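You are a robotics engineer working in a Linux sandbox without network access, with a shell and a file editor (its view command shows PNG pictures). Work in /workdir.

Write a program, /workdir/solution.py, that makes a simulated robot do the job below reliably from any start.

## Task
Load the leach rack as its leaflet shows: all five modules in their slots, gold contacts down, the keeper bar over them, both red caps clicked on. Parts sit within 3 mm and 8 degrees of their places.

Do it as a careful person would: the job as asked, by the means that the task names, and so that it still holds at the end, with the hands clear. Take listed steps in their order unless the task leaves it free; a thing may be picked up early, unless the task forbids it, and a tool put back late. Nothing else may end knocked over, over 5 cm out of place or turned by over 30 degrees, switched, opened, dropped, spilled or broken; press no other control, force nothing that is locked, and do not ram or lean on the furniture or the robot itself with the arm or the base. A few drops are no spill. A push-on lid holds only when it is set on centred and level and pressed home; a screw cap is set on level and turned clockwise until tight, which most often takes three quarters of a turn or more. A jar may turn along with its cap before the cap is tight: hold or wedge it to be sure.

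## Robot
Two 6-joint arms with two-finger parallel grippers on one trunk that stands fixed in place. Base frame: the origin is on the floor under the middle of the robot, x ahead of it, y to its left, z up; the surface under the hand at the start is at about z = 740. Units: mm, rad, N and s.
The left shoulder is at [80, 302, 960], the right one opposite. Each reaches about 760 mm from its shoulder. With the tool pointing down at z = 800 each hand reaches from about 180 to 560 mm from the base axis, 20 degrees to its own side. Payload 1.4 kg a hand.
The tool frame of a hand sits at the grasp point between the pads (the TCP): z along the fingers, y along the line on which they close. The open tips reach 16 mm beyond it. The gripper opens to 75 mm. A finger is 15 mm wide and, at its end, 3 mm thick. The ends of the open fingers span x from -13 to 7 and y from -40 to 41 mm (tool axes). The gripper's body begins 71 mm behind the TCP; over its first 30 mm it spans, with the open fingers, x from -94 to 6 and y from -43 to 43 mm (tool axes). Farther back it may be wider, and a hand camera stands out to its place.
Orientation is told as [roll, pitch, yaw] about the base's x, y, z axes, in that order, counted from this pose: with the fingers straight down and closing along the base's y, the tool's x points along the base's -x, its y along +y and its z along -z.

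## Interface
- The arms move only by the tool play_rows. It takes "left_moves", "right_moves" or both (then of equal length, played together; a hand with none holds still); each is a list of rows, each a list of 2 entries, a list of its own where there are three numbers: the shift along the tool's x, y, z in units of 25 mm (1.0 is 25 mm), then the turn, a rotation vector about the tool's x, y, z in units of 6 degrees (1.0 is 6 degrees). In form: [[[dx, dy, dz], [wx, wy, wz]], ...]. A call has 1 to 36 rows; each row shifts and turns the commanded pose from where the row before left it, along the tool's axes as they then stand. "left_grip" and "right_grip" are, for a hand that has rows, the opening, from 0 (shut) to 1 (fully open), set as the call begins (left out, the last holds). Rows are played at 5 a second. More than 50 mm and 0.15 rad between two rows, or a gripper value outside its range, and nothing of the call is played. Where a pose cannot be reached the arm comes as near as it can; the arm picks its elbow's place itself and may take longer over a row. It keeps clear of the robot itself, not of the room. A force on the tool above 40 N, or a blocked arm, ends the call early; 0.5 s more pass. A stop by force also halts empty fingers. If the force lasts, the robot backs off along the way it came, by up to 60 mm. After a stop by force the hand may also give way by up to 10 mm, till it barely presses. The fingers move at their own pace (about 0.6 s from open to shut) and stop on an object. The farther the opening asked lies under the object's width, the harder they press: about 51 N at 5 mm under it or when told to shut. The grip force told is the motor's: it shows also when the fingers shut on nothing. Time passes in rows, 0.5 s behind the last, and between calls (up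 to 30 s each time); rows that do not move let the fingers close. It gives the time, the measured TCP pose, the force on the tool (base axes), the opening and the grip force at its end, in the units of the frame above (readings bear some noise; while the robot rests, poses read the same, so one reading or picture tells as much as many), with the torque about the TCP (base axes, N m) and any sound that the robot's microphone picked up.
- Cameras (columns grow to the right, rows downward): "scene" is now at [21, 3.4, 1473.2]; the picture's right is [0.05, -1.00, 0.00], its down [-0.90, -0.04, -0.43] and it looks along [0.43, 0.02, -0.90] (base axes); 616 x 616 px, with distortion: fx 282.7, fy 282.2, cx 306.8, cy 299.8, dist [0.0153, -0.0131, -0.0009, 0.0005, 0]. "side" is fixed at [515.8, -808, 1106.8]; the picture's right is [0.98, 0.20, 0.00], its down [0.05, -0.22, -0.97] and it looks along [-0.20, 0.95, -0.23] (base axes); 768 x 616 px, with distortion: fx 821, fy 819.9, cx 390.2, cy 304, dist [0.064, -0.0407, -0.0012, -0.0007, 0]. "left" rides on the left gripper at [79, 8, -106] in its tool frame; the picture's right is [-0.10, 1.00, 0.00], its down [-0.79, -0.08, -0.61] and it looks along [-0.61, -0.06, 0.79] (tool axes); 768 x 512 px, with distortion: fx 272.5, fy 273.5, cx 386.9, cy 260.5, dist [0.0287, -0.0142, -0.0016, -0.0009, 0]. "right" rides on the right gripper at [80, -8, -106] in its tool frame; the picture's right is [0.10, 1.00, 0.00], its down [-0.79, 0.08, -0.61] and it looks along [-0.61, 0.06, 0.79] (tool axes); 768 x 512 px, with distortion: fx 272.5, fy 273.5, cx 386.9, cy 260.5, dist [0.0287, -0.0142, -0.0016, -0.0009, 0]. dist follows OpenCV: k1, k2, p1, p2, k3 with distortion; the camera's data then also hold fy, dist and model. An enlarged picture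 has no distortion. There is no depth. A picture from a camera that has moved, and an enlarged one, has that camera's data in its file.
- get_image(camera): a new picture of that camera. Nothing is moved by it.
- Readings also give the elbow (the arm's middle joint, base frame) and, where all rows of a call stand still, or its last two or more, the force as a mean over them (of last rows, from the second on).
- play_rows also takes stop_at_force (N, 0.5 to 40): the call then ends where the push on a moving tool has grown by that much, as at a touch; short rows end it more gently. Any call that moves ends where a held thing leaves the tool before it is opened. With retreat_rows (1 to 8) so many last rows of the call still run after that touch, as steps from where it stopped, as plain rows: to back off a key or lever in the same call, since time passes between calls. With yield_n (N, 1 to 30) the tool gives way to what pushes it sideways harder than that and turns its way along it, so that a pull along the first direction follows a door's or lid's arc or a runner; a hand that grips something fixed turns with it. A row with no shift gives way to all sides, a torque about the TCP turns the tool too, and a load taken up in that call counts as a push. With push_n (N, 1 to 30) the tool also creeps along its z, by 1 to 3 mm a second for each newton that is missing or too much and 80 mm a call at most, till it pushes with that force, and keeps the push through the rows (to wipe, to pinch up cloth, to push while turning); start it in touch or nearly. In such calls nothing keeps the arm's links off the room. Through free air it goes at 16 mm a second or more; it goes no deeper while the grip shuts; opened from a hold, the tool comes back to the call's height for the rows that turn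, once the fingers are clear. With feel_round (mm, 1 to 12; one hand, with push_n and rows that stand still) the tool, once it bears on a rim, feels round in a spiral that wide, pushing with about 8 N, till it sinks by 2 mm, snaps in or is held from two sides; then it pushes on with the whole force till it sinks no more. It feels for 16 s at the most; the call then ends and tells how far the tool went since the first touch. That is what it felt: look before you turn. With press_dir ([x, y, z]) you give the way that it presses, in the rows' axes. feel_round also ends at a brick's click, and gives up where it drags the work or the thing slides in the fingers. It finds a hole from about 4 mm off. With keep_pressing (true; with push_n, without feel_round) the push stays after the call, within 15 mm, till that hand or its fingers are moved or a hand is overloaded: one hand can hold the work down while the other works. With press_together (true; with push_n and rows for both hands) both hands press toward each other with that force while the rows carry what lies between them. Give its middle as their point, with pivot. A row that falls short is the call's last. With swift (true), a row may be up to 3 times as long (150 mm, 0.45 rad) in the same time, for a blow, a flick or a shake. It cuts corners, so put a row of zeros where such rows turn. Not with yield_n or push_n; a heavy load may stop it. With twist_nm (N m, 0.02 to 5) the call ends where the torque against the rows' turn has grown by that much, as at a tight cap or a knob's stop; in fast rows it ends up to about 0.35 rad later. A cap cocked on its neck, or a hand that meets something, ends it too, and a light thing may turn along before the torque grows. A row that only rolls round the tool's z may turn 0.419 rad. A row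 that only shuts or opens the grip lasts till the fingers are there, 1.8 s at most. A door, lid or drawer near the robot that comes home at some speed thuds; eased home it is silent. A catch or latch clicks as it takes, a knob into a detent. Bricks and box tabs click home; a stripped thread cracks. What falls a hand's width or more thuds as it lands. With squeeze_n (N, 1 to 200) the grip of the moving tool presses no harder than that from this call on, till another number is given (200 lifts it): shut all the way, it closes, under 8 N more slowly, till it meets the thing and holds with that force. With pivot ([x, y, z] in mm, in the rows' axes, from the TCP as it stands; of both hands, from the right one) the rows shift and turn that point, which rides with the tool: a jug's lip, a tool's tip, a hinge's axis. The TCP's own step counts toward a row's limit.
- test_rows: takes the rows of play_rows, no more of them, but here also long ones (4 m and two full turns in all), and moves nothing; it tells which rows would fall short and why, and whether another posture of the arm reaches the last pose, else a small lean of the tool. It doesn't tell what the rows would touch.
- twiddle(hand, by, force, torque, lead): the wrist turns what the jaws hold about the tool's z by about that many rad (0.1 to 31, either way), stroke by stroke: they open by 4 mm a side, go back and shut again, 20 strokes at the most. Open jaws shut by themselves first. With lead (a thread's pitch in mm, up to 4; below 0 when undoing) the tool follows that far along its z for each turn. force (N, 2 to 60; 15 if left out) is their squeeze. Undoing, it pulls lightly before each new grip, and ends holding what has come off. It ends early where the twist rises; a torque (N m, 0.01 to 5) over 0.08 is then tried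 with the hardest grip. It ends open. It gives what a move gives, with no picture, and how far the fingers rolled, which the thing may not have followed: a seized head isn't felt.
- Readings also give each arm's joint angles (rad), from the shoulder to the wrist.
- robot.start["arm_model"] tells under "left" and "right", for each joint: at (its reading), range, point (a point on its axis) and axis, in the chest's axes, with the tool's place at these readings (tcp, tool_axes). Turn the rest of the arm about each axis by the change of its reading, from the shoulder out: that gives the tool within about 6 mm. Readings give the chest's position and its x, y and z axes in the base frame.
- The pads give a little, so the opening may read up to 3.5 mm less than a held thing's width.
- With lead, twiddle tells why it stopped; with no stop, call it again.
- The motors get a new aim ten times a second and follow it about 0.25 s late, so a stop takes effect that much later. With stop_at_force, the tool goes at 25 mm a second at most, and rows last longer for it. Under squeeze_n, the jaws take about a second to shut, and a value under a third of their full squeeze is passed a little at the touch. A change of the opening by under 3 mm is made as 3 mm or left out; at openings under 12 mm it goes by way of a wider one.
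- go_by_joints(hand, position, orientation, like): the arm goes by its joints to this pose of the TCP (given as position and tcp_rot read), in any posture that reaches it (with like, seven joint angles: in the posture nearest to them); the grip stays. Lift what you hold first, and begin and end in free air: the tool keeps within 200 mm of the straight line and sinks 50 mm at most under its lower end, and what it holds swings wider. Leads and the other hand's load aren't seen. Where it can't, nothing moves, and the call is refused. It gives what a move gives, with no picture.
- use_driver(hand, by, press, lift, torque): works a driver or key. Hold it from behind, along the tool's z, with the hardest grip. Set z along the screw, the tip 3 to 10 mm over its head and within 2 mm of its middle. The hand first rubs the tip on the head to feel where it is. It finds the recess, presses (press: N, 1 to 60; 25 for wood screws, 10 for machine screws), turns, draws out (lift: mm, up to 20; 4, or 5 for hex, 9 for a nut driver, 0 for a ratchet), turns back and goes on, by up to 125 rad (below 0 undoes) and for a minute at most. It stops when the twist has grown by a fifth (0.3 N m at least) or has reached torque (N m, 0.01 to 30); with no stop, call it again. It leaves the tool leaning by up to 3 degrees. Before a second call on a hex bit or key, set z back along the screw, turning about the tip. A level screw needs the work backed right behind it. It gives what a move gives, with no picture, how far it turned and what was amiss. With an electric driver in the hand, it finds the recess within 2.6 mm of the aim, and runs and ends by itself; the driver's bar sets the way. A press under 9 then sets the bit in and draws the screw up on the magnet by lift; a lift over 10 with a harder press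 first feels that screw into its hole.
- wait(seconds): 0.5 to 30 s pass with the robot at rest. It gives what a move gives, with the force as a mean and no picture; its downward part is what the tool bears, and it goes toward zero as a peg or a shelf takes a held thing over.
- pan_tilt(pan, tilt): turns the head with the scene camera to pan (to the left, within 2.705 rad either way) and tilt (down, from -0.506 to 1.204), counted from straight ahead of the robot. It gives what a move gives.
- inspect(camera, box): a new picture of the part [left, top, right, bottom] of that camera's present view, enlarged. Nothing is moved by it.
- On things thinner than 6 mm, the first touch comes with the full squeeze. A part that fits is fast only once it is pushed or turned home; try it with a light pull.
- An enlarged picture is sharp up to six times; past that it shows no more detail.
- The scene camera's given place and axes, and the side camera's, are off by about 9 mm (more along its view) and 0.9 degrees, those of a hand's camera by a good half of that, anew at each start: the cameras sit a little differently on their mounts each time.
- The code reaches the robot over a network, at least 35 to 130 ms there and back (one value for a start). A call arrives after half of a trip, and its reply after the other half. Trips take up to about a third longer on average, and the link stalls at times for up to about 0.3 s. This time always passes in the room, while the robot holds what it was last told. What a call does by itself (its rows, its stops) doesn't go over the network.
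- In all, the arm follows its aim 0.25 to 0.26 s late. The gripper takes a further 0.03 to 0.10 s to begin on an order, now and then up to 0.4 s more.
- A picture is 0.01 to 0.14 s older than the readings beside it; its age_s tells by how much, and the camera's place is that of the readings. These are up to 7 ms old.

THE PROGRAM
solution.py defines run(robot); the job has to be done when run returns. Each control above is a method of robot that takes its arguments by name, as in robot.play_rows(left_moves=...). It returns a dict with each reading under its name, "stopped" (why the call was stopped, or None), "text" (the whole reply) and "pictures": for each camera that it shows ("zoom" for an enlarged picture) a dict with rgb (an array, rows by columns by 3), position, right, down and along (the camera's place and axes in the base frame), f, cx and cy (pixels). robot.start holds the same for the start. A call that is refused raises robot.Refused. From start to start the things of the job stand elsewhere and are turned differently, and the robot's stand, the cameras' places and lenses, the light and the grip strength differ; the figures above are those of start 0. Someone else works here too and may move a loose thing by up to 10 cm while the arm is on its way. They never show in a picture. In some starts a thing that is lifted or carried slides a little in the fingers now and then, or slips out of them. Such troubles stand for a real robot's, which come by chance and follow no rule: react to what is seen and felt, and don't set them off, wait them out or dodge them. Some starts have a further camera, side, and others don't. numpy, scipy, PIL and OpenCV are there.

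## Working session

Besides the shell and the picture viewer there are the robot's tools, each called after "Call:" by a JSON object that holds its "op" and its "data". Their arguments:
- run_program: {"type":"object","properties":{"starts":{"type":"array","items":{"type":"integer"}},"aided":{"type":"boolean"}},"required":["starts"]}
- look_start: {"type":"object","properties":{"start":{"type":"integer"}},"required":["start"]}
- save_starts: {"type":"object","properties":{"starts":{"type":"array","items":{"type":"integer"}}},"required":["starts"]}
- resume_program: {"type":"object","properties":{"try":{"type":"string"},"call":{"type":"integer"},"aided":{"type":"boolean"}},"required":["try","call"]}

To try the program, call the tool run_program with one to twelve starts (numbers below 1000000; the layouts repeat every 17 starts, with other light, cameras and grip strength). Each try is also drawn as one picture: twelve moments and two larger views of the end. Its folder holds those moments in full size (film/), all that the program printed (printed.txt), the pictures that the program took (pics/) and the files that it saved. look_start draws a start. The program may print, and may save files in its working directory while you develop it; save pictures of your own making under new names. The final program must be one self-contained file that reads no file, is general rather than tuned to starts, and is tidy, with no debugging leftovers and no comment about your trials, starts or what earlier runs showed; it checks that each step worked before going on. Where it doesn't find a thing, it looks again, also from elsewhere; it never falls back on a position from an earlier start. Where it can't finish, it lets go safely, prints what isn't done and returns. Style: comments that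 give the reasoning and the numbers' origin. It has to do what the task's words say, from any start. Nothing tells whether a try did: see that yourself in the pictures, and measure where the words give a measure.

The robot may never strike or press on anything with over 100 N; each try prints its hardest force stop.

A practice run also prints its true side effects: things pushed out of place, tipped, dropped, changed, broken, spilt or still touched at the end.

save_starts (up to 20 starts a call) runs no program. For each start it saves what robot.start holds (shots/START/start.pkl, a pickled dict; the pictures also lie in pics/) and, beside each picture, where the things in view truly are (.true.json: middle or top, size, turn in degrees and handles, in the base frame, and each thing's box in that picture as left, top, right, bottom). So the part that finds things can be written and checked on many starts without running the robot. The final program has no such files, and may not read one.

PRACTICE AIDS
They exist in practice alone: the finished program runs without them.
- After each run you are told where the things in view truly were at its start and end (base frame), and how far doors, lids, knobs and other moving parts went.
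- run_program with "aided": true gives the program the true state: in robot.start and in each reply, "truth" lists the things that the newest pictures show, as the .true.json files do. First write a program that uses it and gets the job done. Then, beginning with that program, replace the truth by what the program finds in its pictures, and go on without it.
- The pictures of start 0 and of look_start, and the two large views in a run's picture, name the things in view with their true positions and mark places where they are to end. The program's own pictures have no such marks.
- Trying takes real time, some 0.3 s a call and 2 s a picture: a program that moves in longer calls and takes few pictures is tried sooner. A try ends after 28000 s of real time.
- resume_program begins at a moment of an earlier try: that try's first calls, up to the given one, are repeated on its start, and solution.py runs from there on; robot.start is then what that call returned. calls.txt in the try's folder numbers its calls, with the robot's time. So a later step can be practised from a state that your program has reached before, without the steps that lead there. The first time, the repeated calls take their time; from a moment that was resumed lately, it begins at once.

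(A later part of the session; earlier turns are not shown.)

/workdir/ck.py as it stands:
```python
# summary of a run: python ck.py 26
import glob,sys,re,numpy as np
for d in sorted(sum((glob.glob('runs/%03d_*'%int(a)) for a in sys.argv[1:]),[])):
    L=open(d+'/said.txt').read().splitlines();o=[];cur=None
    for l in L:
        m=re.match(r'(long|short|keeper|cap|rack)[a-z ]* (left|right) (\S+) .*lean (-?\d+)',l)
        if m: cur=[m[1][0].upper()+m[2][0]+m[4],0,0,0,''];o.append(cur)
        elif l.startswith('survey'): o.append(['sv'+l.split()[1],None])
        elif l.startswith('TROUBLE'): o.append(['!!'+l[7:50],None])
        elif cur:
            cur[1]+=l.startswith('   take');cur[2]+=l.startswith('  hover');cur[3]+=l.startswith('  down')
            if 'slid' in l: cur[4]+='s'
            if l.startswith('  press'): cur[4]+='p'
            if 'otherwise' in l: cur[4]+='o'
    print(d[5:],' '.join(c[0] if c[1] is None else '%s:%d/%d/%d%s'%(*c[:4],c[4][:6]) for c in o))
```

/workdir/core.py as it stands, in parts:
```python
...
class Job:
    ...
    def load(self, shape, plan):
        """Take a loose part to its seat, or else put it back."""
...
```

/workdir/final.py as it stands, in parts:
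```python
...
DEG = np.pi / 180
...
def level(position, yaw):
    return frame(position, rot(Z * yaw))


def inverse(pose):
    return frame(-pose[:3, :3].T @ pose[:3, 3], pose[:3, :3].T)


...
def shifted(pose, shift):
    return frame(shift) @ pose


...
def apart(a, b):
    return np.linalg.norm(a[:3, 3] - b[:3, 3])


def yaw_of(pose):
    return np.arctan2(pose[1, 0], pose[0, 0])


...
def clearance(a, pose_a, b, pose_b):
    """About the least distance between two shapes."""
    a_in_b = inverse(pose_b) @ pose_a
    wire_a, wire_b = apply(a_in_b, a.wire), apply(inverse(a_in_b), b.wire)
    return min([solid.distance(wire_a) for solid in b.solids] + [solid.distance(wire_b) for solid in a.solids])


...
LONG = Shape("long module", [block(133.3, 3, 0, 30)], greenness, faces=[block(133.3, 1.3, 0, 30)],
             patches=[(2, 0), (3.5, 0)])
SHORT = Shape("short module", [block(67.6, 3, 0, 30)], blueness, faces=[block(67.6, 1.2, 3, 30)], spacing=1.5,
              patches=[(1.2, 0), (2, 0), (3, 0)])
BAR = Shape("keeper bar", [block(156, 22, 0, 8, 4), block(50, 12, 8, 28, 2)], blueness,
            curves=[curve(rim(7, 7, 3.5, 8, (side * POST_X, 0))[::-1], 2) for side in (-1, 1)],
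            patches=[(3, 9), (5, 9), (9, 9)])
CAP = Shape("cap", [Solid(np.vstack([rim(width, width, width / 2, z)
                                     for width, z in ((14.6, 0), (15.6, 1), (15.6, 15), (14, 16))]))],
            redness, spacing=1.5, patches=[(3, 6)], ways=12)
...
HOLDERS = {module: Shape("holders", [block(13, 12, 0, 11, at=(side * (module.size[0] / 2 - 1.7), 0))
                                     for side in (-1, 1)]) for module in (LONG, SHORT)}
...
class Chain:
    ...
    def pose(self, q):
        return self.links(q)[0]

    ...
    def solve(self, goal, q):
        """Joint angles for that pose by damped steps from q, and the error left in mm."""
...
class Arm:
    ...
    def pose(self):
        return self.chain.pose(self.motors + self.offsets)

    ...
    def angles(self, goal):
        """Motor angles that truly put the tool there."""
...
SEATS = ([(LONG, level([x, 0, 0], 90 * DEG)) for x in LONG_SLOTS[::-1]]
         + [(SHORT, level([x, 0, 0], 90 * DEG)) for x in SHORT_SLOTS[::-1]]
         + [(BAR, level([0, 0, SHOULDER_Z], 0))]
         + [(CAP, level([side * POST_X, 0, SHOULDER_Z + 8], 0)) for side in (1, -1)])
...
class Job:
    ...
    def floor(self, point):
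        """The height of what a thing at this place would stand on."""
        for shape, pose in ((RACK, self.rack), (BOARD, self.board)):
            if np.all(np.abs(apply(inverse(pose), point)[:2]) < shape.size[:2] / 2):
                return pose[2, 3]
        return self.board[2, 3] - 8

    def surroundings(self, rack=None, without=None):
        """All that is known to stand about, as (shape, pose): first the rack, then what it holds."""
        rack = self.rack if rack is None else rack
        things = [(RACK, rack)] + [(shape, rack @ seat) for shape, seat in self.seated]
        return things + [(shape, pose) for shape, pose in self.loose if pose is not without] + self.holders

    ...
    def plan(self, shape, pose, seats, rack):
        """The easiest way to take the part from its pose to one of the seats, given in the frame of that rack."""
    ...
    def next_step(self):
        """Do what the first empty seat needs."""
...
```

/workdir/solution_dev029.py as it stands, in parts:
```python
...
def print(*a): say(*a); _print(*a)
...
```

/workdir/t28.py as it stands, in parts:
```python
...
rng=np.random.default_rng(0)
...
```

Call:
{"op": "run_program", "data": {"starts": [309,614,615,616,617,618,619,632,633,640,641,649], "aided": false}}

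```text
start 309: the program ran to its end; ended at 475 s after 249 calls; force stops 0; side effects: none; picture: runs/033_start309/film.png
truly, at the start (base frame, mm): scrap module middle [540.0, 155.0, 764.0], turned 0.0 degrees; laptop scrap module middle [580.0, -110.0, 763.0], turned 0.0 degrees; scrap module middle [540.0, 200.0, 764.0], turned 0.0 degrees; laptop scrap module middle [580.0, -155.0, 763.0], turned 0.0 degrees; scrap module middle [540.0, 245.0, 764.0], turned 0.0 degrees; keeper bar middle [462.0, -157.0, 762.0], turned -50.0 degrees; post cap middle [424.0, -73.0, 756.0], turned 140.0 degrees; post cap middle [669.0, -88.0, 756.0], turned -89.0 degrees; folded scrub top middle [559.0, -424.0, 769.0], turned -89.0 degrees; folded scrub top middle [576.0, -419.0, 749.0], turned -91.0 degrees; rack kit board middle [540.0, 20.0, 749.0], turned -90.0 degrees; leach rack middle [570.0, 20.0, 776.0], turned -90.0 degrees; blue scrub top middle [570.0, 485.0, 758.0], its own corners (two of the hem, then the upper outer ends) [[487.0, 681.0, 742.0], [354.0, 330.0, 741.0], [662.0, 264.0, 741.0], [631.0, 763.0, 747.0]], the middle of its top edge [685.0, 486.0, 752.0], 38% lying open
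truly, at the end (base frame, mm): scrap module middle [577.0, 20.0, 772.0], turned -91.0 degrees; laptop scrap module middle [511.0, 21.0, 772.0], turned 89.0 degrees; scrap module middle [489.0, 22.0, 772.0], turned -91.0 degrees; laptop scrap module middle [555.0, 21.0, 772.0], turned 89.0 degrees; scrap module middle [533.0, 21.0, 772.0], turned -91.0 degrees; keeper bar middle [533.0, 21.0, 802.0], turned -91.0 degrees; post cap middle [601.0, 20.0, 804.0], turned 168.0 degrees; post cap middle [465.0, 22.0, 804.0], turned -112.0 degrees; folded scrub top middle [559.0, -424.0, 769.0], turned -89.0 degrees; blue scrub top middle [570.0, 485.0, 758.0], its own corners (two of the hem, then the upper outer ends) [[487.0, 681.0, 742.0], [354.0, 330.0, 741.0], [662.0, 264.0, 740.0], [631.0, 763.0, 747.0]], the middle of its top edge [685.0, 486.0, 752.0], 38% lying open; folded scrub top middle [576.0, -419.0, 749.0], turned -91.0 degrees
Trying again: the cap is not where it was.
The rack is loaded: five modules, the keeper bar and both caps.

start 614: the program ran to its end; ended at 389 s after 215 calls; force stops 0; side effects: none; picture: runs/033_start614/film.png
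truly, at the start (base frame, mm): scrap module middle [440.0, 105.0, 764.0], turned 0.0 degrees; laptop scrap module middle [480.0, -160.0, 763.0], turned 0.0 degrees; scrap module middle [440.0, 150.0, 764.0], turned 0.0 degrees; laptop scrap module middle [480.0, -205.0, 763.0], turned 0.0 degrees; scrap module middle [440.0, 195.0, 764.0], turned 0.0 degrees; keeper bar middle [470.0, -262.0, 762.0], turned -90.0 degrees; post cap middle [355.0, 33.0, 757.0], turned 178.0 degrees; post cap middle [321.0, -119.0, 756.0], turned 122.0 degrees; folded scrub top middle [459.0, -474.0, 769.0], turned -89.0 degrees; folded scrub top middle [476.0, -469.0, 749.0], turned -91.0 degrees; rack kit board middle [440.0, -30.0, 749.0], turned -90.0 degrees; leach rack middle [470.0, -30.0, 776.0], turned -90.0 degrees; blue scrub top middle [470.0, 435.0, 758.0], its own corners (two of the hem, then the upper outer ends) [[387.0, 631.0, 742.0], [254.0, 280.0, 741.0], [563.0, 214.0, 741.0], [531.0, 713.0, 747.0]], the middle of its top edge [585.0, 435.0, 752.0], 38% lying open
truly, at the end (base frame, mm): scrap module middle [514.0, -30.0, 772.0], turned 90.0 degrees; laptop scrap module middle [492.0, -31.0, 772.0], turned 90.0 degrees; scrap module middle [470.0, -31.0, 772.0], turned -90.0 degrees; laptop scrap module middle [448.0, -31.0, 772.0], turned 90.0 degrees; scrap module middle [426.0, -30.0, 772.0], turned -90.0 degrees; keeper bar middle [470.0, -31.0, 802.0], turned -90.0 degrees; post cap middle [538.0, -30.0, 804.0], turned -157.0 degrees; post cap middle [402.0, -30.0, 804.0], turned 39.0 degrees; folded scrub top middle [459.0, -474.0, 769.0], turned -89.0 degrees; folded scrub top middle [476.0, -469.0, 749.0], turned -91.0 degrees; blue scrub top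 middle [470.0, 435.0, 758.0], its own corners (two of the hem, then the upper outer ends) [[387.0, 631.0, 742.0], [254.0, 280.0, 741.0], [562.0, 214.0, 740.0], [531.0, 713.0, 747.0]], the middle of its top edge [585.0, 435.0, 752.0], 38% lying open
The rack is loaded: five modules, the keeper bar and both caps.

start 615: the program ran to its end; ended at 473 s after 258 calls; force stops 0; side effects: none; picture: runs/033_start615/film.png
truly, at the start (base frame, mm): scrap module middle [540.0, 155.0, 764.0], turned 0.0 degrees; laptop scrap module middle [580.0, -110.0, 763.0], turned 0.0 degrees; scrap module middle [540.0, 200.0, 764.0], turned 0.0 degrees; laptop scrap module middle [580.0, -155.0, 763.0], turned 0.0 degrees; scrap module middle [540.0, 245.0, 764.0], turned 0.0 degrees; keeper bar middle [462.0, -157.0, 762.0], turned -50.0 degrees; post cap middle [424.0, -73.0, 756.0], turned 140.0 degrees; post cap middle [669.0, -88.0, 756.0], turned -89.0 degrees; folded scrub top middle [559.0, -424.0, 769.0], turned -89.0 degrees; rack kit board middle [540.0, 20.0, 749.0], turned -90.0 degrees; folded scrub top middle [576.0, -419.0, 749.0], turned -91.0 degrees; leach rack middle [570.0, 20.0, 776.0], turned -90.0 degrees; blue scrub top middle [570.0, 485.0, 758.0], its own corners (two of the hem, then the upper outer ends) [[487.0, 681.0, 742.0], [354.0, 330.0, 741.0], [662.0, 264.0, 741.0], [631.0, 763.0, 747.0]], the middle of its top edge [685.0, 486.0, 752.0], 38% lying open
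truly, at the end (base frame, mm): scrap module middle [577.0, 20.0, 771.0], turned -91.0 degrees; laptop scrap module middle [511.0, 21.0, 771.0], turned 89.0 degrees; scrap module middle [489.0, 21.0, 771.0], turned -91.0 degrees; laptop scrap module middle [555.0, 21.0, 771.0], turned 89.0 degrees; scrap module middle [533.0, 21.0, 771.0], turned -91.0 degrees; keeper bar middle [534.0, 20.0, 801.0], turned -91.0 degrees; post cap middle [601.0, 20.0, 804.0], turned -144.0 degrees; post cap middle [465.0, 22.0, 804.0], turned -116.0 degrees; folded scrub top middle [559.0, -424.0, 769.0], turned -89.0 degrees; blue scrub top middle [570.0, 485.0, 758.0], its own corners (two of the hem, then the upper outer ends) [[487.0, 681.0, 742.0], [354.0, 330.0, 741.0], [662.0, 264.0, 740.0], [631.0, 763.0, 747.0]], the middle of its top edge [685.0, 486.0, 752.0], 38% lying open; folded scrub top middle [576.0, -419.0, 749.0], turned -91.0 degrees
The rack is loaded: five modules, the keeper bar and both caps.

start 616: the program ran to its end; ended at 395 s after 215 calls; force stops 0; side effects: none; picture: runs/033_start616/film.png
truly, at the start (base frame, mm): scrap module middle [440.0, 155.0, 764.0], turned 0.0 degrees; laptop scrap module middle [480.0, -110.0, 763.0], turned 0.0 degrees; scrap module middle [440.0, 200.0, 764.0], turned 0.0 degrees; laptop scrap module middle [480.0, -155.0, 763.0], turned 0.0 degrees; scrap module middle [440.0, 245.0, 764.0], turned 0.0 degrees; keeper bar middle [440.0, -208.0, 762.0], turned 86.0 degrees; post cap middle [402.0, -157.0, 756.0], turned 174.0 degrees; post cap middle [308.0, -21.0, 756.0], turned 44.0 degrees; folded scrub top middle [459.0, -424.0, 769.0], turned -89.0 degrees; folded scrub top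 middle [476.0, -419.0, 749.0], turned -91.0 degrees; blue scrub top middle [470.0, 485.0, 758.0], its own corners (two of the hem, then the upper outer ends) [[387.0, 681.0, 742.0], [254.0, 330.0, 741.0], [562.0, 264.0, 741.0], [531.0, 763.0, 747.0]], the middle of its top edge [585.0, 486.0, 752.0], 38% lying open; rack kit board middle [440.0, 20.0, 749.0], turned -90.0 degrees; leach rack middle [470.0, 20.0, 776.0], turned -90.0 degrees
truly, at the end (base frame, mm): scrap module middle [514.0, 20.0, 771.0], turned -90.0 degrees; laptop scrap module middle [492.0, 20.0, 771.0], turned 90.0 degrees; scrap module middle [470.0, 20.0, 771.0], turned -90.0 degrees; laptop scrap module middle [448.0, 19.0, 771.0], turned 90.0 degrees; scrap module middle [426.0, 20.0, 771.0], turned -90.0 degrees; keeper bar middle [471.0, 20.0, 801.0], turned 90.0 degrees; post cap middle [402.0, 20.0, 804.0], turned -89.0 degrees; post cap middle [538.0, 20.0, 804.0], turned 150.0 degrees; folded scrub top middle [459.0, -424.0, 769.0], turned -89.0 degrees; folded scrub top middle [476.0, -419.0, 749.0], turned -91.0 degrees; blue scrub top middle [470.0, 485.0, 758.0], its own corners (two of the hem, then the upper outer ends) [[387.0, 681.0, 742.0], [254.0, 330.0, 741.0], [562.0, 264.0, 740.0], [531.0, 763.0, 747.0]], the middle of its top edge [585.0, 486.0, 752.0], 38% lying open
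The rack is loaded: five modules, the keeper bar and both caps.

start 617: the program ran to its end; ended at 390 s after 225 calls; force stops 0; side effects: none; picture: runs/033_start617/film.png
truly, at the start (base frame, mm): scrap module middle [490.0, 55.0, 764.0], turned 0.0 degrees; laptop scrap module middle [530.0, -210.0, 763.0], turned 0.0 degrees; scrap module middle [490.0, 100.0, 764.0], turned 0.0 degrees; laptop scrap module middle [530.0, -255.0, 763.0], turned 0.0 degrees; scrap module middle [490.0, 145.0, 764.0], turned 0.0 degrees; keeper bar middle [520.0, -312.0, 762.0], turned -90.0 degrees; post cap middle [361.0, -302.0, 756.0], turned -145.0 degrees; post cap middle [414.0, -37.0, 757.0], turned 154.0 degrees; folded scrub top middle [509.0, -524.0, 769.0], turned -89.0 degrees; folded scrub top middle [526.0, -519.0, 749.0], turned -91.0 degrees; rack kit board middle [490.0, -80.0, 749.0], turned -90.0 degrees; blue scrub top middle [520.0, 385.0, 758.0], its own corners (two of the hem, then the upper outer ends) [[437.0, 581.0, 742.0], [304.0, 230.0, 741.0], [613.0, 164.0, 741.0], [581.0, 663.0, 747.0]], the middle of its top edge [635.0, 385.0, 752.0], 38% lying open; leach rack middle [520.0, -80.0, 776.0], turned -90.0 degrees
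truly, at the end (base frame, mm): scrap module middle [564.0, -79.0, 772.0], turned 90.0 degrees; laptop scrap module middle [498.0, -81.0, 772.0], turned 90.0 degrees; scrap module middle [520.0, -81.0, 772.0], turned 90.0 degrees; laptop scrap module middle [542.0, -80.0, 772.0], turned 90.0 degrees; scrap module middle [476.0, -81.0, 772.0], turned -90.0 degrees; keeper bar middle [520.0, -80.0, 802.0], turned -90.0 degrees; post cap middle [452.0, -80.0, 804.0], turned -162.0 degrees; post cap middle [588.0, -80.0, 804.0], turned -176.0 degrees; folded scrub top middle [509.0, -524.0, 769.0], turned -89.0 degrees; blue scrub top middle [520.0, 385.0, 758.0], its own corners (two of the hem, then the upper outer ends) [[437.0, 581.0, 742.0], [304.0, 230.0, 741.0], [613.0, 164.0, 740.0], [581.0, 663.0, 747.0]], the middle of its top edge [635.0, 385.0, 752.0], 38% lying open; folded scrub top middle [526.0, -519.0, 749.0], turned -91.0 degrees
The rack is loaded: five modules, the keeper bar and both caps.

start 618: the program ran to its end; ended at 414 s after 253 calls; force stops 0; side effects: none; picture: runs/033_start618/film.png
truly, at the start (base frame, mm): scrap module middle [390.0, 55.0, 764.0], turned 0.0 degrees; laptop scrap module middle [430.0, -210.0, 763.0], turned 0.0 degrees; scrap module middle [390.0, 100.0, 764.0], turned 0.0 degrees; laptop scrap module middle [430.0, -255.0, 763.0], turned 0.0 degrees; scrap module middle [390.0, 145.0, 764.0], turned 0.0 degrees; keeper bar middle [420.0, -312.0, 762.0], turned -90.0 degrees; post cap middle [307.0, -83.0, 756.0], turned -99.0 degrees; post cap middle [492.0, 23.0, 757.0], turned 172.0 degrees; rack kit board middle [390.0, -80.0, 749.0], turned -90.0 degrees; leach rack middle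 [420.0, -80.0, 776.0], turned -90.0 degrees; blue scrub top middle [420.0, 385.0, 758.0], its own corners (two of the hem, then the upper outer ends) [[337.0, 581.0, 742.0], [204.0, 230.0, 741.0], [513.0, 164.0, 741.0], [481.0, 663.0, 747.0]], the middle of its top edge [535.0, 386.0, 752.0], 38% lying open; leach rack leaflet middle [691.0, -42.0, 873.0], turned -91.0 degrees
truly, at the end (base frame, mm): scrap module middle [465.0, -81.0, 772.0], turned 90.0 degrees; laptop scrap module middle [443.0, -80.0, 772.0], turned 90.0 degrees; scrap module middle [421.0, -79.0, 772.0], turned 90.0 degrees; laptop scrap module middle [398.0, -80.0, 772.0], turned 90.0 degrees; scrap module middle [377.0, -81.0, 772.0], turned -90.0 degrees; keeper bar middle [421.0, -81.0, 802.0], turned -90.0 degrees; post cap middle [352.0, -80.0, 804.0], turned -157.0 degrees; post cap middle [488.0, -80.0, 804.0], turned 171.0 degrees; folded scrub top middle [409.0, -524.0, 769.0], turned -89.0 degrees; folded scrub top middle [426.0, -519.0, 749.0], turned -91.0 degrees; blue scrub top middle [420.0, 385.0, 758.0], its own corners (two of the hem, then the upper outer ends) [[337.0, 581.0, 742.0], [204.0, 230.0, 741.0], [512.0, 164.0, 740.0], [481.0, 663.0, 747.0]], the middle of its top edge [535.0, 386.0, 752.0], 38% lying open; rack kit board middle [390.0, -80.0, 750.0], turned -90.0 degrees; leach rack middle [420.0, -80.0, 777.0], turned -90.0 degrees
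The rack is loaded: five modules, the keeper bar and both caps.

start 619: the program ran to its end; ended at 385 s after 226 calls; force stops 0; side effects: none; picture: runs/033_start619/film.png
truly, at the start (base frame, mm): scrap module middle [390.0, 55.0, 764.0], turned 0.0 degrees; laptop scrap module middle [430.0, -210.0, 763.0], turned 0.0 degrees; scrap module middle [390.0, 100.0, 764.0], turned 0.0 degrees; laptop scrap module middle [430.0, -255.0, 763.0], turned 0.0 degrees; scrap module middle [390.0, 145.0, 764.0], turned 0.0 degrees; keeper bar middle [420.0, -312.0, 762.0], turned -90.0 degrees; post cap middle [512.0, 20.0, 757.0], turned 178.0 degrees; post cap middle [305.0, 2.0, 757.0], turned 110.0 degrees; rack kit board middle [390.0, -80.0, 749.0], turned -90.0 degrees; leach rack middle [420.0, -80.0, 776.0], turned -90.0 degrees; blue scrub top middle [420.0, 385.0, 758.0], its own corners (two of the hem, then the upper outer ends) [[337.0, 581.0, 742.0], [204.0, 230.0, 741.0], [513.0, 164.0, 741.0], [481.0, 663.0, 747.0]], the middle of its top edge [535.0, 386.0, 752.0], 38% lying open; leach rack leaflet middle [641.0, -69.0, 873.0], turned -89.0 degrees
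truly, at the end (base frame, mm): scrap module middle [464.0, -80.0, 772.0], turned 90.0 degrees; laptop scrap module middle [443.0, -80.0, 772.0], turned 90.0 degrees; scrap module middle [420.0, -80.0, 772.0], turned 90.0 degrees; laptop scrap module middle [398.0, -81.0, 772.0], turned 90.0 degrees; scrap module middle [376.0, -80.0, 772.0], turned -90.0 degrees; keeper bar middle [421.0, -80.0, 802.0], turned -90.0 degrees; post cap middle [352.0, -80.0, 804.0], turned 177.0 degrees; post cap middle [488.0, -80.0, 804.0], turned 77.0 degrees; blue scrub top middle [420.0, 385.0, 758.0], its own corners (two of the hem, then the upper outer ends) [[337.0, 581.0, 742.0], [204.0, 230.0, 741.0], [512.0, 164.0, 740.0], [481.0, 663.0, 747.0]], the middle of its top edge [535.0, 386.0, 752.0], 38% lying open; folded scrub top middle [409.0, -524.0, 769.0], turned -89.0 degrees; folded scrub top middle [426.0, -519.0, 749.0], turned -91.0 degrees; green scrub top middle [667.0, 405.0, 757.0], its own corners (two of the hem, then the upper outer ends) [[889.0, 212.0, 742.0], [825.0, 589.0, 742.0], [561.0, 678.0, 747.0], [575.0, 201.0, 744.0]], the middle of its top edge [552.0, 415.0, 742.0], 37% lying open; rack kit board middle [390.0, -80.0, 750.0], turned -90.0 degrees; leach rack middle [420.0, -80.0, 777.0], turned -90.0 degrees
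The rack is loaded: five modules, the keeper bar and both caps.

start 632: the program ran to its end; ended at 477 s after 275 calls; force stops 0; side effects: none; picture: runs/033_start632/film.png
truly, at the start (base frame, mm): scrap module middle [540.0, 155.0, 764.0], turned 0.0 degrees; laptop scrap module middle [580.0, -110.0, 763.0], turned 0.0 degrees; scrap module middle [540.0, 200.0, 764.0], turned 0.0 degrees; laptop scrap module middle [580.0, -155.0, 763.0], turned 0.0 degrees; scrap module middle [540.0, 245.0, 764.0], turned 0.0 degrees; keeper bar middle [462.0, -157.0, 762.0], turned -50.0 degrees; post cap middle [424.0, -73.0, 756.0], turned 140.0 degrees; post cap middle [669.0, -88.0, 756.0], turned -89.0 degrees; folded scrub top middle [559.0, -424.0, 769.0], turned -89.0 degrees; folded scrub top middle [576.0, -419.0, 749.0], turned -91.0 degrees; rack kit board middle [540.0, 20.0, 749.0], turned -90.0 degrees; blue scrub top middle [570.0, 485.0, 758.0], its own corners (two of the hem, then the upper outer ends) [[487.0, 681.0, 742.0], [354.0, 330.0, 741.0], [663.0, 264.0, 741.0], [631.0, 763.0, 747.0]], the middle of its top edge [685.0, 485.0, 752.0], 38% lying open; leach rack middle [570.0, 20.0, 776.0], turned -90.0 degrees
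truly, at the end (base frame, mm): scrap module middle [579.0, 21.0, 772.0], turned -91.0 degrees; laptop scrap module middle [558.0, 22.0, 772.0], turned 89.0 degrees; scrap module middle [492.0, 22.0, 772.0], turned -91.0 degrees; laptop scrap module middle [514.0, 21.0, 772.0], turned 89.0 degrees; scrap module middle [535.0, 21.0, 772.0], turned -91.0 degrees; keeper bar middle [535.0, 21.0, 802.0], turned -91.0 degrees; post cap middle [603.0, 20.0, 804.0], turned 165.0 degrees; post cap middle [467.0, 23.0, 804.0], turned -115.0 degrees; folded scrub top middle [559.0, -424.0, 769.0], turned -89.0 degrees; blue scrub top middle [571.0, 485.0, 758.0], its own corners (two of the hem, then the upper outer ends) [[487.0, 681.0, 742.0], [354.0, 330.0, 741.0], [662.0, 263.0, 740.0], [631.0, 763.0, 747.0]], the middle of its top edge [685.0, 485.0, 752.0], 38% lying open; folded scrub top middle [576.0, -419.0, 749.0], turned -91.0 degrees
The rack is loaded: five modules, the keeper bar and both caps.

start 633: the program ran to its end; ended at 378 s after 202 calls; force stops 0; side effects: none; picture: runs/033_start633/film.png
truly, at the start (base frame, mm): scrap module middle [440.0, 155.0, 764.0], turned 0.0 degrees; laptop scrap module middle [480.0, -110.0, 763.0], turned 0.0 degrees; scrap module middle [440.0, 200.0, 764.0], turned 0.0 degrees; laptop scrap module middle [480.0, -155.0, 763.0], turned 0.0 degrees; scrap module middle [440.0, 245.0, 764.0], turned 0.0 degrees; keeper bar middle [440.0, -208.0, 762.0], turned 86.0 degrees; post cap middle [402.0, -157.0, 756.0], turned 174.0 degrees; post cap middle [308.0, -21.0, 756.0], turned 44.0 degrees; folded scrub top middle [459.0, -424.0, 769.0], turned -89.0 degrees; folded scrub top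 middle [476.0, -419.0, 749.0], turned -91.0 degrees; blue scrub top middle [470.0, 485.0, 758.0], its own corners (two of the hem, then the upper outer ends) [[387.0, 681.0, 742.0], [254.0, 330.0, 741.0], [563.0, 264.0, 741.0], [531.0, 763.0, 747.0]], the middle of its top edge [585.0, 485.0, 752.0], 38% lying open; rack kit board middle [440.0, 20.0, 749.0], turned -90.0 degrees; leach rack middle [470.0, 20.0, 776.0], turned -90.0 degrees
truly, at the end (base frame, mm): scrap module middle [514.0, 19.0, 771.0], turned -90.0 degrees; laptop scrap module middle [492.0, 19.0, 771.0], turned 90.0 degrees; scrap module middle [471.0, 20.0, 771.0], turned -90.0 degrees; laptop scrap module middle [448.0, 19.0, 771.0], turned 90.0 degrees; scrap module middle [427.0, 20.0, 771.0], turned -90.0 degrees; keeper bar middle [470.0, 19.0, 801.0], turned 90.0 degrees; post cap middle [402.0, 20.0, 804.0], turned -90.0 degrees; post cap middle [538.0, 20.0, 804.0], turned 148.0 degrees; folded scrub top middle [459.0, -424.0, 769.0], turned -89.0 degrees; folded scrub top middle [476.0, -419.0, 749.0], turned -91.0 degrees; blue scrub top middle [470.0, 485.0, 758.0], its own corners (two of the hem, then the upper outer ends) [[387.0, 681.0, 742.0], [254.0, 330.0, 741.0], [562.0, 264.0, 740.0], [531.0, 763.0, 747.0]], the middle of its top edge [585.0, 485.0, 752.0], 38% lying open
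The rack is loaded: five modules, the keeper bar and both caps.

start 640: the program ran to its end; ended at 426 s after 235 calls; force stops 0; side effects: none; picture: runs/033_start640/film.png
truly, at the start (base frame, mm): scrap module middle [490.0, 105.0, 764.0], turned 0.0 degrees; laptop scrap module middle [530.0, -160.0, 763.0], turned 0.0 degrees; scrap module middle [490.0, 150.0, 764.0], turned 0.0 degrees; laptop scrap module middle [530.0, -205.0, 763.0], turned 0.0 degrees; scrap module middle [490.0, 195.0, 764.0], turned 0.0 degrees; keeper bar middle [356.0, -128.0, 762.0], turned 15.0 degrees; post cap middle [457.0, -200.0, 756.0], turned 125.0 degrees; post cap middle [340.0, -261.0, 748.0], turned -123.0 degrees; rack kit board middle [490.0, -30.0, 749.0], turned -90.0 degrees; leach rack middle [520.0, -30.0, 776.0], turned -90.0 degrees; blue scrub top middle [520.0, 435.0, 758.0], its own corners (two of the hem, then the upper outer ends) [[437.0, 631.0, 742.0], [304.0, 280.0, 741.0], [613.0, 214.0, 741.0], [581.0, 713.0, 747.0]], the middle of its top edge [635.0, 435.0, 752.0], 38% lying open
truly, at the end (base frame, mm): scrap module middle [532.0, -34.0, 772.0], turned 90.0 degrees; laptop scrap module middle [466.0, -34.0, 772.0], turned 90.0 degrees; scrap module middle [487.0, -33.0, 772.0], turned -90.0 degrees; laptop scrap module middle [509.0, -33.0, 772.0], turned 90.0 degrees; scrap module middle [443.0, -34.0, 772.0], turned -90.0 degrees; keeper bar middle [487.0, -34.0, 802.0], turned -90.0 degrees; post cap middle [555.0, -33.0, 804.0], turned 50.0 degrees; post cap middle [419.0, -33.0, 804.0], turned -102.0 degrees; folded scrub top middle [509.0, -474.0, 769.0], turned -89.0 degrees; blue scrub top middle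 [520.0, 435.0, 758.0], its own corners (two of the hem, then the upper outer ends) [[437.0, 631.0, 742.0], [304.0, 280.0, 741.0], [612.0, 214.0, 741.0], [581.0, 713.0, 747.0]], the middle of its top edge [635.0, 435.0, 752.0], 38% lying open; folded scrub top middle [526.0, -469.0, 749.0], turned -91.0 degrees
The rack is loaded: five modules, the keeper bar and both caps.

start 641: the program ran to its end; ended at 378 s after 213 calls; force stops 0; side effects: none; picture: runs/033_start641/film.png
truly, at the start (base frame, mm): scrap module middle [440.0, 205.0, 764.0], turned 0.0 degrees; laptop scrap module middle [480.0, -60.0, 763.0], turned 0.0 degrees; scrap module middle [440.0, 250.0, 764.0], turned 0.0 degrees; laptop scrap module middle [480.0, -105.0, 763.0], turned 0.0 degrees; scrap module middle [440.0, 295.0, 764.0], turned 0.0 degrees; keeper bar middle [306.0, -59.0, 762.0], turned 175.0 degrees; post cap middle [558.0, -102.0, 756.0], turned 65.0 degrees; post cap middle [525.0, -153.0, 756.0], turned 80.0 degrees; folded scrub top middle [459.0, -374.0, 769.0], turned -89.0 degrees; folded scrub top middle [476.0, -369.0, 749.0], turned -91.0 degrees; rack kit board middle [440.0, 70.0, 749.0], turned -90.0 degrees; leach rack middle [470.0, 70.0, 776.0], turned -90.0 degrees; blue scrub top middle [470.0, 535.0, 758.0], its own corners (two of the hem, then the upper outer ends) [[387.0, 731.0, 742.0], [254.0, 380.0, 741.0], [562.0, 314.0, 741.0], [531.0, 813.0, 747.0]], the middle of its top edge [585.0, 536.0, 752.0], 38% lying open
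truly, at the end (base frame, mm): scrap module middle [514.0, 70.0, 772.0], turned -90.0 degrees; laptop scrap module middle [492.0, 71.0, 772.0], turned -90.0 degrees; scrap module middle [470.0, 70.0, 772.0], turned -90.0 degrees; laptop scrap module middle [448.0, 70.0, 772.0], turned 90.0 degrees; scrap module middle [426.0, 71.0, 772.0], turned -90.0 degrees; keeper bar middle [471.0, 70.0, 802.0], turned -90.0 degrees; post cap middle [538.0, 70.0, 804.0], turned 70.0 degrees; post cap middle [402.0, 70.0, 804.0], turned 86.0 degrees; folded scrub top middle [459.0, -374.0, 769.0], turned -89.0 degrees; folded scrub top middle [476.0, -369.0, 749.0], turned -91.0 degrees; blue scrub top middle [470.0, 535.0, 758.0], its own corners (two of the hem, then the upper outer ends) [[387.0, 731.0, 742.0], [254.0, 380.0, 741.0], [562.0, 314.0, 740.0], [531.0, 813.0, 747.0]], the middle of its top edge [585.0, 536.0, 752.0], 38% lying open
The rack is loaded: five modules, the keeper bar and both caps.

start 649: the program ran to its end; ended at 429 s after 223 calls; force stops 0; side effects: none; picture: runs/033_start649/film.png
truly, at the start (base frame, mm): scrap module middle [540.0, 155.0, 764.0], turned 0.0 degrees; laptop scrap module middle [580.0, -110.0, 763.0], turned 0.0 degrees; scrap module middle [540.0, 200.0, 764.0], turned 0.0 degrees; laptop scrap module middle [580.0, -155.0, 763.0], turned 0.0 degrees; scrap module middle [540.0, 245.0, 764.0], turned 0.0 degrees; keeper bar middle [462.0, -157.0, 762.0], turned -50.0 degrees; post cap middle [424.0, -73.0, 756.0], turned 140.0 degrees; post cap middle [669.0, -88.0, 756.0], turned -89.0 degrees; folded scrub top middle [559.0, -424.0, 769.0], turned -89.0 degrees; folded scrub top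 middle [576.0, -419.0, 749.0], turned -91.0 degrees; rack kit board middle [540.0, 20.0, 749.0], turned -90.0 degrees; leach rack middle [570.0, 20.0, 776.0], turned -90.0 degrees; blue scrub top middle [570.0, 485.0, 758.0], its own corners (two of the hem, then the upper outer ends) [[487.0, 681.0, 742.0], [354.0, 330.0, 741.0], [662.0, 264.0, 741.0], [631.0, 763.0, 747.0]], the middle of its top edge [685.0, 486.0, 752.0], 38% lying open
truly, at the end (base frame, mm): scrap module middle [578.0, 19.0, 772.0], turned -91.0 degrees; laptop scrap module middle [512.0, 21.0, 772.0], turned 89.0 degrees; scrap module middle [489.0, 22.0, 772.0], turned -91.0 degrees; laptop scrap module middle [556.0, 20.0, 772.0], turned 89.0 degrees; scrap module middle [534.0, 20.0, 772.0], turned -91.0 degrees; keeper bar middle [534.0, 20.0, 802.0], turned -91.0 degrees; post cap middle [601.0, 19.0, 804.0], turned 170.0 degrees; post cap middle [465.0, 22.0, 804.0], turned -113.0 degrees; folded scrub top middle [559.0, -424.0, 769.0], turned -89.0 degrees; blue scrub top middle [570.0, 485.0, 758.0], its own corners (two of the hem, then the upper outer ends) [[487.0, 681.0, 742.0], [354.0, 330.0, 741.0], [662.0, 264.0, 740.0], [631.0, 763.0, 747.0]], the middle of its top edge [685.0, 486.0, 752.0], 38% lying open; folded scrub top middle [576.0, -419.0, 749.0], turned -91.0 degrees
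The rack is loaded: five modules, the keeper bar and both caps.
```

```bash
cd /workdir && python ck.py 33 | grep '!!' | cut -c1-220; cat t18.py
```

```text
033_start309 sv2 Rl22:2/0/0 Ll42:2/2/1s Ll22:2/4/1 Ll22:2/3/1 Sr42:2/4/1 Sr32:3/2/1 Rl22:2/0/0 Kr32:2/3/1 Cl42:2/2/1p Cr42:2/0/0 !! 216 the cap is not where it was sv2 Cr50:6/2/1sp
from t11 import *
import core
core.say=lambda *a:None
def show(p,job): 
    if p.arm is None: return 'none'
    f=lambda T:'yaw %d lean %d at %s'%(np.arctan2(T[1,1],T[0,1])/DEG-90,np.arcsin(-T[2,0]*-1)/DEG,T[:3,3].round())
    return '%s %.1f pick %s put %s tilt %d'%(p.arm.side,p.cost,f(p.pose@p.grasp),f(job.rack@p.seat@p.grasp),np.arccos(min(1,p.seat[2,2]))/DEG)
C=((1,CAP_ON_SIDE,(643,-287,740.3),3),(1,CAP_ON_SIDE,(398,-108,748.3),-45),(1,CAP_ON_SIDE,(643,-287,740.3),90),(3,CAP_ON_SIDE,(430,-80,748.3),180),(13,CAP_ON_SIDE,(286,-151,748.3),0),(0,CAP_ON_SIDE,(308,134,748.3),90),(0,CAP_HOLE_UP,(308,134,748.3),90),(14,CAP_ON_SIDE,(500,-260,748.3),200))
for s,kind,pos,yaw in C[int(sys.argv[1])::2]:
    job=fake(s);job.loose=[(kind,level(pos,yaw*DEG))];job.seated=SEATS[:7];t0=time.time()
    def take(shape,plan): print(s,pos,yaw,show(plan,job),'%.0fs'%(time.time()-t0),flush=True)
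    job.take=take
    try: job.move_cap()
    except Trouble as t: print(s,pos,yaw,t)
```

```bash
cd /workdir && cat t11.py | head -30; python - <<'E'
import pickle
D=pickle.load(open('runs/033_start649/log.pkl','rb'))
print(D['start']['chest position'], D['start']['chest axes'])
E
grep -h "^\[" runs/03[23]_*/said.txt | cut -c1-40 | head -24
```

```text
from dv2 import *
import json,time
def fake(s):
    st=pickle.load(open(f'shots/{s}/start.pkl','rb'))
    class R: start=st
    job=Job(R);job.rack=level([*RK[s%17],756.3],0);job.board=level([RK[s%17][0]-30,RK[s%17][1],748.3],0)
    T={}
    for f in glob.glob(f'shots/{s}/pics/*.true.json'):
        for t in json.load(open(f))['things']: T[(t['name'],tuple(t.get('centre',[0])))]=t
    for t in T.values():
        sh={'scrap module':LONG,'laptop scrap module':SHORT,'keeper bar':BAR,'post cap':CAP}.get(t['name'])
        if sh:
            c=np.array(t['centre']);job.loose.append((sh,level(c-Z*sh.size[2]/2,(t['yaw']+(90 if sh is BAR else 0))*DEG)))
            if sh in HOLDERS: job.holders.append((HOLDERS[sh],job.loose[-1][1]))
    return job
if __name__=='__main__':
  for s in map(int,sys.argv[1:]):
    for pull in (0,30,45,60,75):
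        job=fake(s);t0=time.time();job.rack=shifted(job.rack,-X*pull);out=[];ok=True
        for shape,seat in SEATS:
            pl=[(job.plan(shape,p,seat,job.rack),p) for k,p in job.loose if k is shape];pl=[x for x in pl if x[0]]
            if not pl: out.append('--');ok=False;job.seated.append((shape,seat));continue
            p,pose=min(pl,key=lambda x:x[0].cost);job.loose=[x for x in job.loose if x[1] is not pose];job.seated.append((shape,seat))
            out.append('%s%d/%.1f'%(p.arm.side[0],np.arcsin(p.grasp[0,2])/DEG+.5,p.cost));ok&=p.cost<3
        print(s,RK[s],pull,' '.join(out),'%.0fs'%(time.time()-t0),flush=True)
        if ok: break
[0.0, 0.0, 960.0] [[1.0, 0.0004, 0.0], [-0.0004, 1.0, 0.0], [0.0, 0.0, 1.0]]
[473.386  74.103 754.759] 1.2 [array([-0
[473.222  73.893 755.896] 1.2 [array([-0
[474.123  20.647 755.325] -0.2 [array([ 
[464.015 -23.675 754.569] 0.9 [array([-0
[518.841 -28.093 756.815] 0.4 [array([-0
[474.115  68.809 755.836] -0.1 [array([ 
[429.61  -36.034 755.25 ] -1.4 [array([ 
[ 466.647 -129.568  755.331] -0.1 [array
[473.735  81.185 755.709] 1.3 [array([-0
[413.515  19.245 755.992] -0.0 [array([ 
[430.922  85.385 756.371] 2.1 [array([-0
[519.245 -85.165 755.297] -0.9 [array([ 
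[572.339  23.07  758.5  ] 0.3 [array([ 0
[463.436 -40.248 755.16 ] -1.6 [array([ 
[572.25   24.543 759.029] 0.4 [array([-0
[465.248   7.332 756.421] -2.4 [array([ 
[514.779 -79.106 756.584] 0.6 [array([ 0
[419.944 -91.1   756.232] -2.0 [array([ 
[418.584 -76.597 753.181] 0.4 [array([ 0
[572.153  23.235 756.97 ] 0.4 [array([ 0
[465.514   7.304 755.849] -2.3 [array([ 
[519.164 -27.384 755.822] 0.6 [array([-0
[473.55   68.961 756.504] -0.3 [array([ 
[572.151  24.374 757.905] 0.4 [array([-0
```

```bash
cd /workdir && cat > t36.py <<'E'
# dry run of the planning on made-up layouts
import sys,pickle,time,os,numpy as np
from final import *
st=pickle.load(open('shots/0/start.pkl','rb'))
class R: start=st
class Dry(Job):
    def take_stock(s): pass
    def survey(s,w): pass
    def release(s,*a): pass
    def take(s,shape,plan):
        s.loose=[p for p in s.loose if apart(p[1],plan.pose)>1]
        plan.arm.motors=plan.arm.angles(plan.pose@plan.grasp)
        s.out.append('%s%s%d/%.0f'%(shape.name[0].upper(),plan.arm.side[0],round(np.arcsin(plan.grasp[0,2])/DEG),plan.cost))
        s.held=inverse(plan.grasp);return s.held
    def load(s,shape,plan): s.take(shape,plan);s.seated.append(SEATS[len(s.seated)])
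    def set_down(s,arm,shape,goal): s.loose.append((CAP,goal@s.held))
def layout(x,y,rng):
    J=Dry(R);J.out=[];J.rack=level([x,y,756],0);J.board=level([x-30,y,748],0)
    for a in J.arms:
        def slide(shift,a=a,**k): a.motors=a.chain.solve(shifted(a.pose,shift),a.motors)[0]
        a.slide=slide
    for sh,o in [(LONG,(-30,135)),(LONG,(-30,180)),(LONG,(-30,225)),(SHORT,(10,-130)),(SHORT,(10,-175))]:
        p=level([x+o[0],y+o[1],748],0);J.loose.append((sh,p));J.holders.append((HOLDERS[sh],p))
    for sh in (BAR,CAP,CAP):
        while True:
            o=rng.uniform([-185,-240],[125,150]);p=level([x+o[0],y+o[1],748],rng.uniform(-3,3));p[2,3]=min(748,J.floor(p[:3,3]))
            if sh is BAR and rng.random()<.4: p=level([x,y-232,748],0)
            if p[0,3]>230 and all(clearance(sh,p,*t)>12 for t in J.surroundings()): break
        J.loose.append((sh,p))
    return J
k=int(sys.argv[1])
for i,(x,y) in enumerate([(x,y) for x in map(int,sys.argv[2].split(',')) for y in(-180,-130,-80,-30,20,70,120)]):
    if i%2!=k: continue
    J=layout(x,y,np.random.default_rng(1000*x+y+int(os.environ.get('SEED',0))));desc=' '.join('%d,%d/%d'%(*(p[:2,3]-[x,y]),yaw_of(p)/DEG) for s,p in J.loose[5:]);t0=time.time()
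    try:
        for _ in range(14):
            if len(J.seated)==8: break
            J.next_step()
        r='ok' if len(J.seated)==8 else 'LOOP'
    except Trouble as t: r='FAIL '+str(t)
    print(x,y,desc,'|',' '.join(J.out),'| drawn %d'%J.drawn,r,'%.0fs'%(time.time()-t0),flush=True)
E
export OMP_NUM_THREADS=1; (timeout 560 python t36.py 0 420,520,570,370 > v/d0.txt 2>&1 &  timeout 560 python t36.py 1 420,520,570,370 > v/d1.txt 2>&1; wait); sort -k1,1n -k2,2n v/d0.txt v/d1.txt
```

```text
370 -180 0,-232/0 -118,35/16 -117,92/-108 | Lr12/1 Lr12/1 Lr12/1 Sr12/1 Sr12/1 Kr12/1 Cr12/1 Cr0/2 | drawn 0 ok 16s
370 -130 0,-232/0 -115,63/72 118,-64/-57 | Lr12/1 Lr12/1 Lr12/1 Sr12/1 Sr12/1 Kr12/1 Cr12/1 Cr12/2 | drawn 0 ok 10s
370 -80 0,-232/0 -130,-21/-50 116,123/154 | Lr12/1 Lr12/1 Ll12/1 Sr12/1 Sr12/1 Kr12/1 Cl22/2 Cl22/2 | drawn 0 ok 16s
370 -30 0,-232/0 -133,-81/125 88,-125/57 | Ll12/1 Ll12/1 Ll12/1 Sr12/1 Sr12/1 Kr12/1 Cr12/1 Cl12/1 | drawn 0 ok 10s
370 20 0,-232/0 -63,-154/-153 68,110/125 | Ll12/1 Ll12/1 Ll12/1 Sr12/1 Sr12/1 Kr12/1 Cl12/1 Cr12/1 | drawn 0 ok 12s
370 70 -81,-239/-74 -98,-20/21 -117,-91/48 | Ll12/1 Ll12/1 Ll12/1 Sl12/1 Sr12/1 Kl22/1 Cl12/1 Cl12/2 | drawn 0 ok 13s
370 120 0,-232/0 -138,-230/-68 110,-189/-24 | Ll12/1 Ll12/1 Ll12/1 Sl12/1 Sl12/1 Kl22/1 Cl42/3 Cr42/4 | drawn 0 ok 12s
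420 -180 -72,-178/100 52,-235/-161 82,-184/135 | Lr12/1 Lr12/0 Lr12/1 Sr12/1 Sr12/1 Kr12/1 Cr12/1 Cr12/1 | drawn 0 ok 12s
420 -130 122,109/112 -173,107/106 -18,-221/-157 | Lr12/1 Lr12/1 Lr22/1 Sr12/1 Sr12/1 Kl32/3 Cr12/1 Cr12/5 | drawn 0 ok 19s
420 -80 0,-232/0 113,120/81 -78,104/23 | Lr22/1 Lr22/1 Ll22/1 Sr12/1 Sr12/1 Kr12/1 Cr22/1 Cl32/3 | drawn 0 ok 19s
420 -30 -149,-124/48 104,-192/149 -140,106/-33 | Ll22/1 Ll12/1 Ll12/1 Sr12/1 Sr12/1 Kl22/1 Cr22/1 Cr12/1 | drawn 0 ok 15s
420 20 0,-232/0 -76,-146/-56 117,105/131 | Ll12/1 Ll12/1 Ll12/1 Sr22/1 Sr12/1 Kr12/1 Cl22/1 Cl22/2 | drawn 0 ok 15s
420 70 -86,-228/168 -148,90/140 -133,50/94 | Ll12/1 Ll12/1 Ll12/1 Sl22/1 Sr22/1 Kr12/3 Cl22/2 Cr22/1 | drawn 0 ok 23s
420 120 0,-232/0 98,149/136 -166,133/-91 | Ll12/1 Ll12/1 Ll12/1 Sl12/1 Sl22/1 Kl22/2 Cl22/1 Cl12/6 | drawn 0 ok 17s
520 -180 0,-232/0 -75,-188/45 -166,-90/59 | Lr22/2 Lr22/1 Lr22/2 Sr22/1 Sr12/1 Kr22/1 Cr22/2 Cr12/2 | drawn 0 ok 18s
520 -130 0,-232/0 -161,-106/-148 113,16/158 | Lr32/2 Lr32/2 Lr32/2 Sr22/1 Sr12/1 Kr22/1 Cr32/2 | drawn 0 FAIL a cap lies out of reach 23s
520 -80 0,-232/0 -145,-9/50 82,-95/126 | Lr32/3 Lr32/2 Ll32/2 Sr22/2 Sr22/1 Kr22/1 Cr32/2 Cr32/2 | drawn 0 ok 22s
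520 -30 0,-232/0 123,-219/99 -95,-111/-51 | Rr22/1 Lr32/3 Ll22/1 Ll22/1 Sr22/1 Sr22/1 Kr22/1 Cr32/2 Cr32/2 | drawn 35 ok 16s
520 20 0,-232/0 -95,106/52 -149,124/-145 | Rl22/1 Ll32/2 Ll22/1 Ll12/1 Sr32/2 Sr22/1 Kr22/1 Cl32/2 Cl12/1 | drawn 35 ok 24s
520 70 0,-232/0 -162,-196/-105 -94,-159/-122 | Ll32/3 Ll22/1 Ll12/1 Sl32/3 Sr32/2 Kr42/3 Cl32/2 Cl22/2 | drawn 0 ok 25s
520 120 0,-232/0 -90,-198/18 -155,51/138 | Ll32/2 Ll22/1 Ll12/1 Sl32/2 Sl32/2 Kl42/3 Cl32/2 Cl12/1 | drawn 0 ok 17s
570 -180 0,-232/0 -116,-138/-123 -112,86/56 | Rr12/0 Lr32/4 Lr32/2 Lr32/2 Sr22/2 Sr22/1 Kr22/1 Cr32/2 Cr12/1 | drawn 35 ok 28s
570 -130 -153,-60/-97 88,-171/-94 -98,-234/-96 | Rr12/1 Lr42/4 Lr32/2 Ll42/3 Sr32/2 Sr22/1 Kr22/1 Cr32/2 Cr32/2 | drawn 35 ok 18s
570 -80 0,-232/0 6,108/64 -106,-84/-30 |  | drawn 0 FAIL no long module is within reach 7s
570 -30 0,-232/0 114,143/14 -111,-47/3 |  | drawn 0 FAIL no long module is within reach 4s
570 20 0,-232/0 107,144/127 84,-176/-24 | Rl22/1 Ll32/3 Ll22/1 Ll22/1 Sr42/3 Sr32/2 Rl22/1 Kr32/2 Cr42/4 Cl50/5 | drawn 35 ok 18s
570 70 0,-232/0 -64,-194/109 -181,-55/-79 | Rl22/1 Ll32/2 Ll22/1 Ll22/1 Sr42/3 Sr32/2 Rl12/1 Kr42/3 Cl32/3 Cr22/2 | drawn 35 ok 30s
570 120 -182,-193/-99 66,122/40 -72,-230/127 | Rl12/1 Ll22/2 Ll22/1 Ll22/1 Sl32/3 Sr42/3 Rl12/1 Kl22/1 Cl32/2 Cl32/2 | drawn 35 ok 18s
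```

```bash
cd /workdir && cat > t37.py <<'E'
import sys,pickle,numpy as np
from final import *
st=pickle.load(open('shots/0/start.pkl','rb'))
class R: start=st
J=Job(R)
for x,y,d in eval(sys.argv[1]):
    J.rack=level([x-d,y,756],0);J.board=level([x-30,y,748],0)
    for cx in (97,122):
        row=[]
        for cy in (-70,-35,0,35,70):
            p=level([x+cx,y+cy,748 if cx<105 else 740],0);J.loose=[(CAP,p)];c=[]
            for k in (0,7):
                J.seated=SEATS[:k];c.append(J.plan(CAP,p,[SEATS[7][1]],J.rack).cost)
            row.append('%4.1f/%4.1f'%tuple(c))
        print(x,y,d,cx,'  '.join(row),flush=True)
E
export OMP_NUM_THREADS=1; (timeout 560 python t37.py "[(470,-30,0),(520,-80,0),(570,20,35)]" > v/d0.txt 2>&1 &  timeout 560 python t37.py "[(520,-130,0),(520,70,0),(520,-30,35)]" > v/d1.txt 2>&1; wait); cat v/d0.txt v/d1.txt
```

```text
470 -30 0 97  1.3/ 1.7   1.9/ 2.3   1.9/ 3.4   2.2/ 2.5   1.8/ 2.1
470 -30 0 122  1.8/ 2.1   1.9/ 2.8   2.3/ 4.8   3.1/ 3.3   2.1/ 2.4
520 -80 0 97  1.8/ 2.1   2.2/ 2.5   2.3/ 3.8   3.2/ 4.5   3.0/ 3.5
520 -80 0 122  2.1/ 2.5   2.8/ 3.5   3.4/ 5.6   3.7/ 5.1   3.9/ 4.6
570 20 35 97  4.0/ 4.3   4.2/ 4.5   5.9/ inf   4.0/ 4.3   3.4/ 3.7
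570 20 35 122  5.0/ 5.2  11.2/11.5   inf/ inf   4.9/ 5.2   4.6/ 4.8
520 -130 0 97  1.7/ 2.0   2.1/ 2.4   1.9/ 3.4   2.5/ 3.9   2.6/ 3.2
520 -130 0 122  1.9/ 2.2   2.0/ 3.1   2.4/ 5.2   3.5/ 5.1   3.3/ 5.5
520 70 0 97  3.1/ 3.5   3.6/ 4.1   2.5/ 4.0   2.2/ 2.6   1.8/ 2.1
520 70 0 122  4.2/ 4.5   3.8/ 4.9   3.5/ 5.8   3.4/ 3.5   2.2/ 2.6
520 -30 35 97  2.0/ 2.3   2.5/ 2.7   3.0/ 3.6   3.1/ 3.4   2.9/ 3.3
520 -30 35 122  3.1/ 3.5   3.5/ 3.6   3.8/ 5.9   4.1/ 4.2   3.5/ 3.7
```

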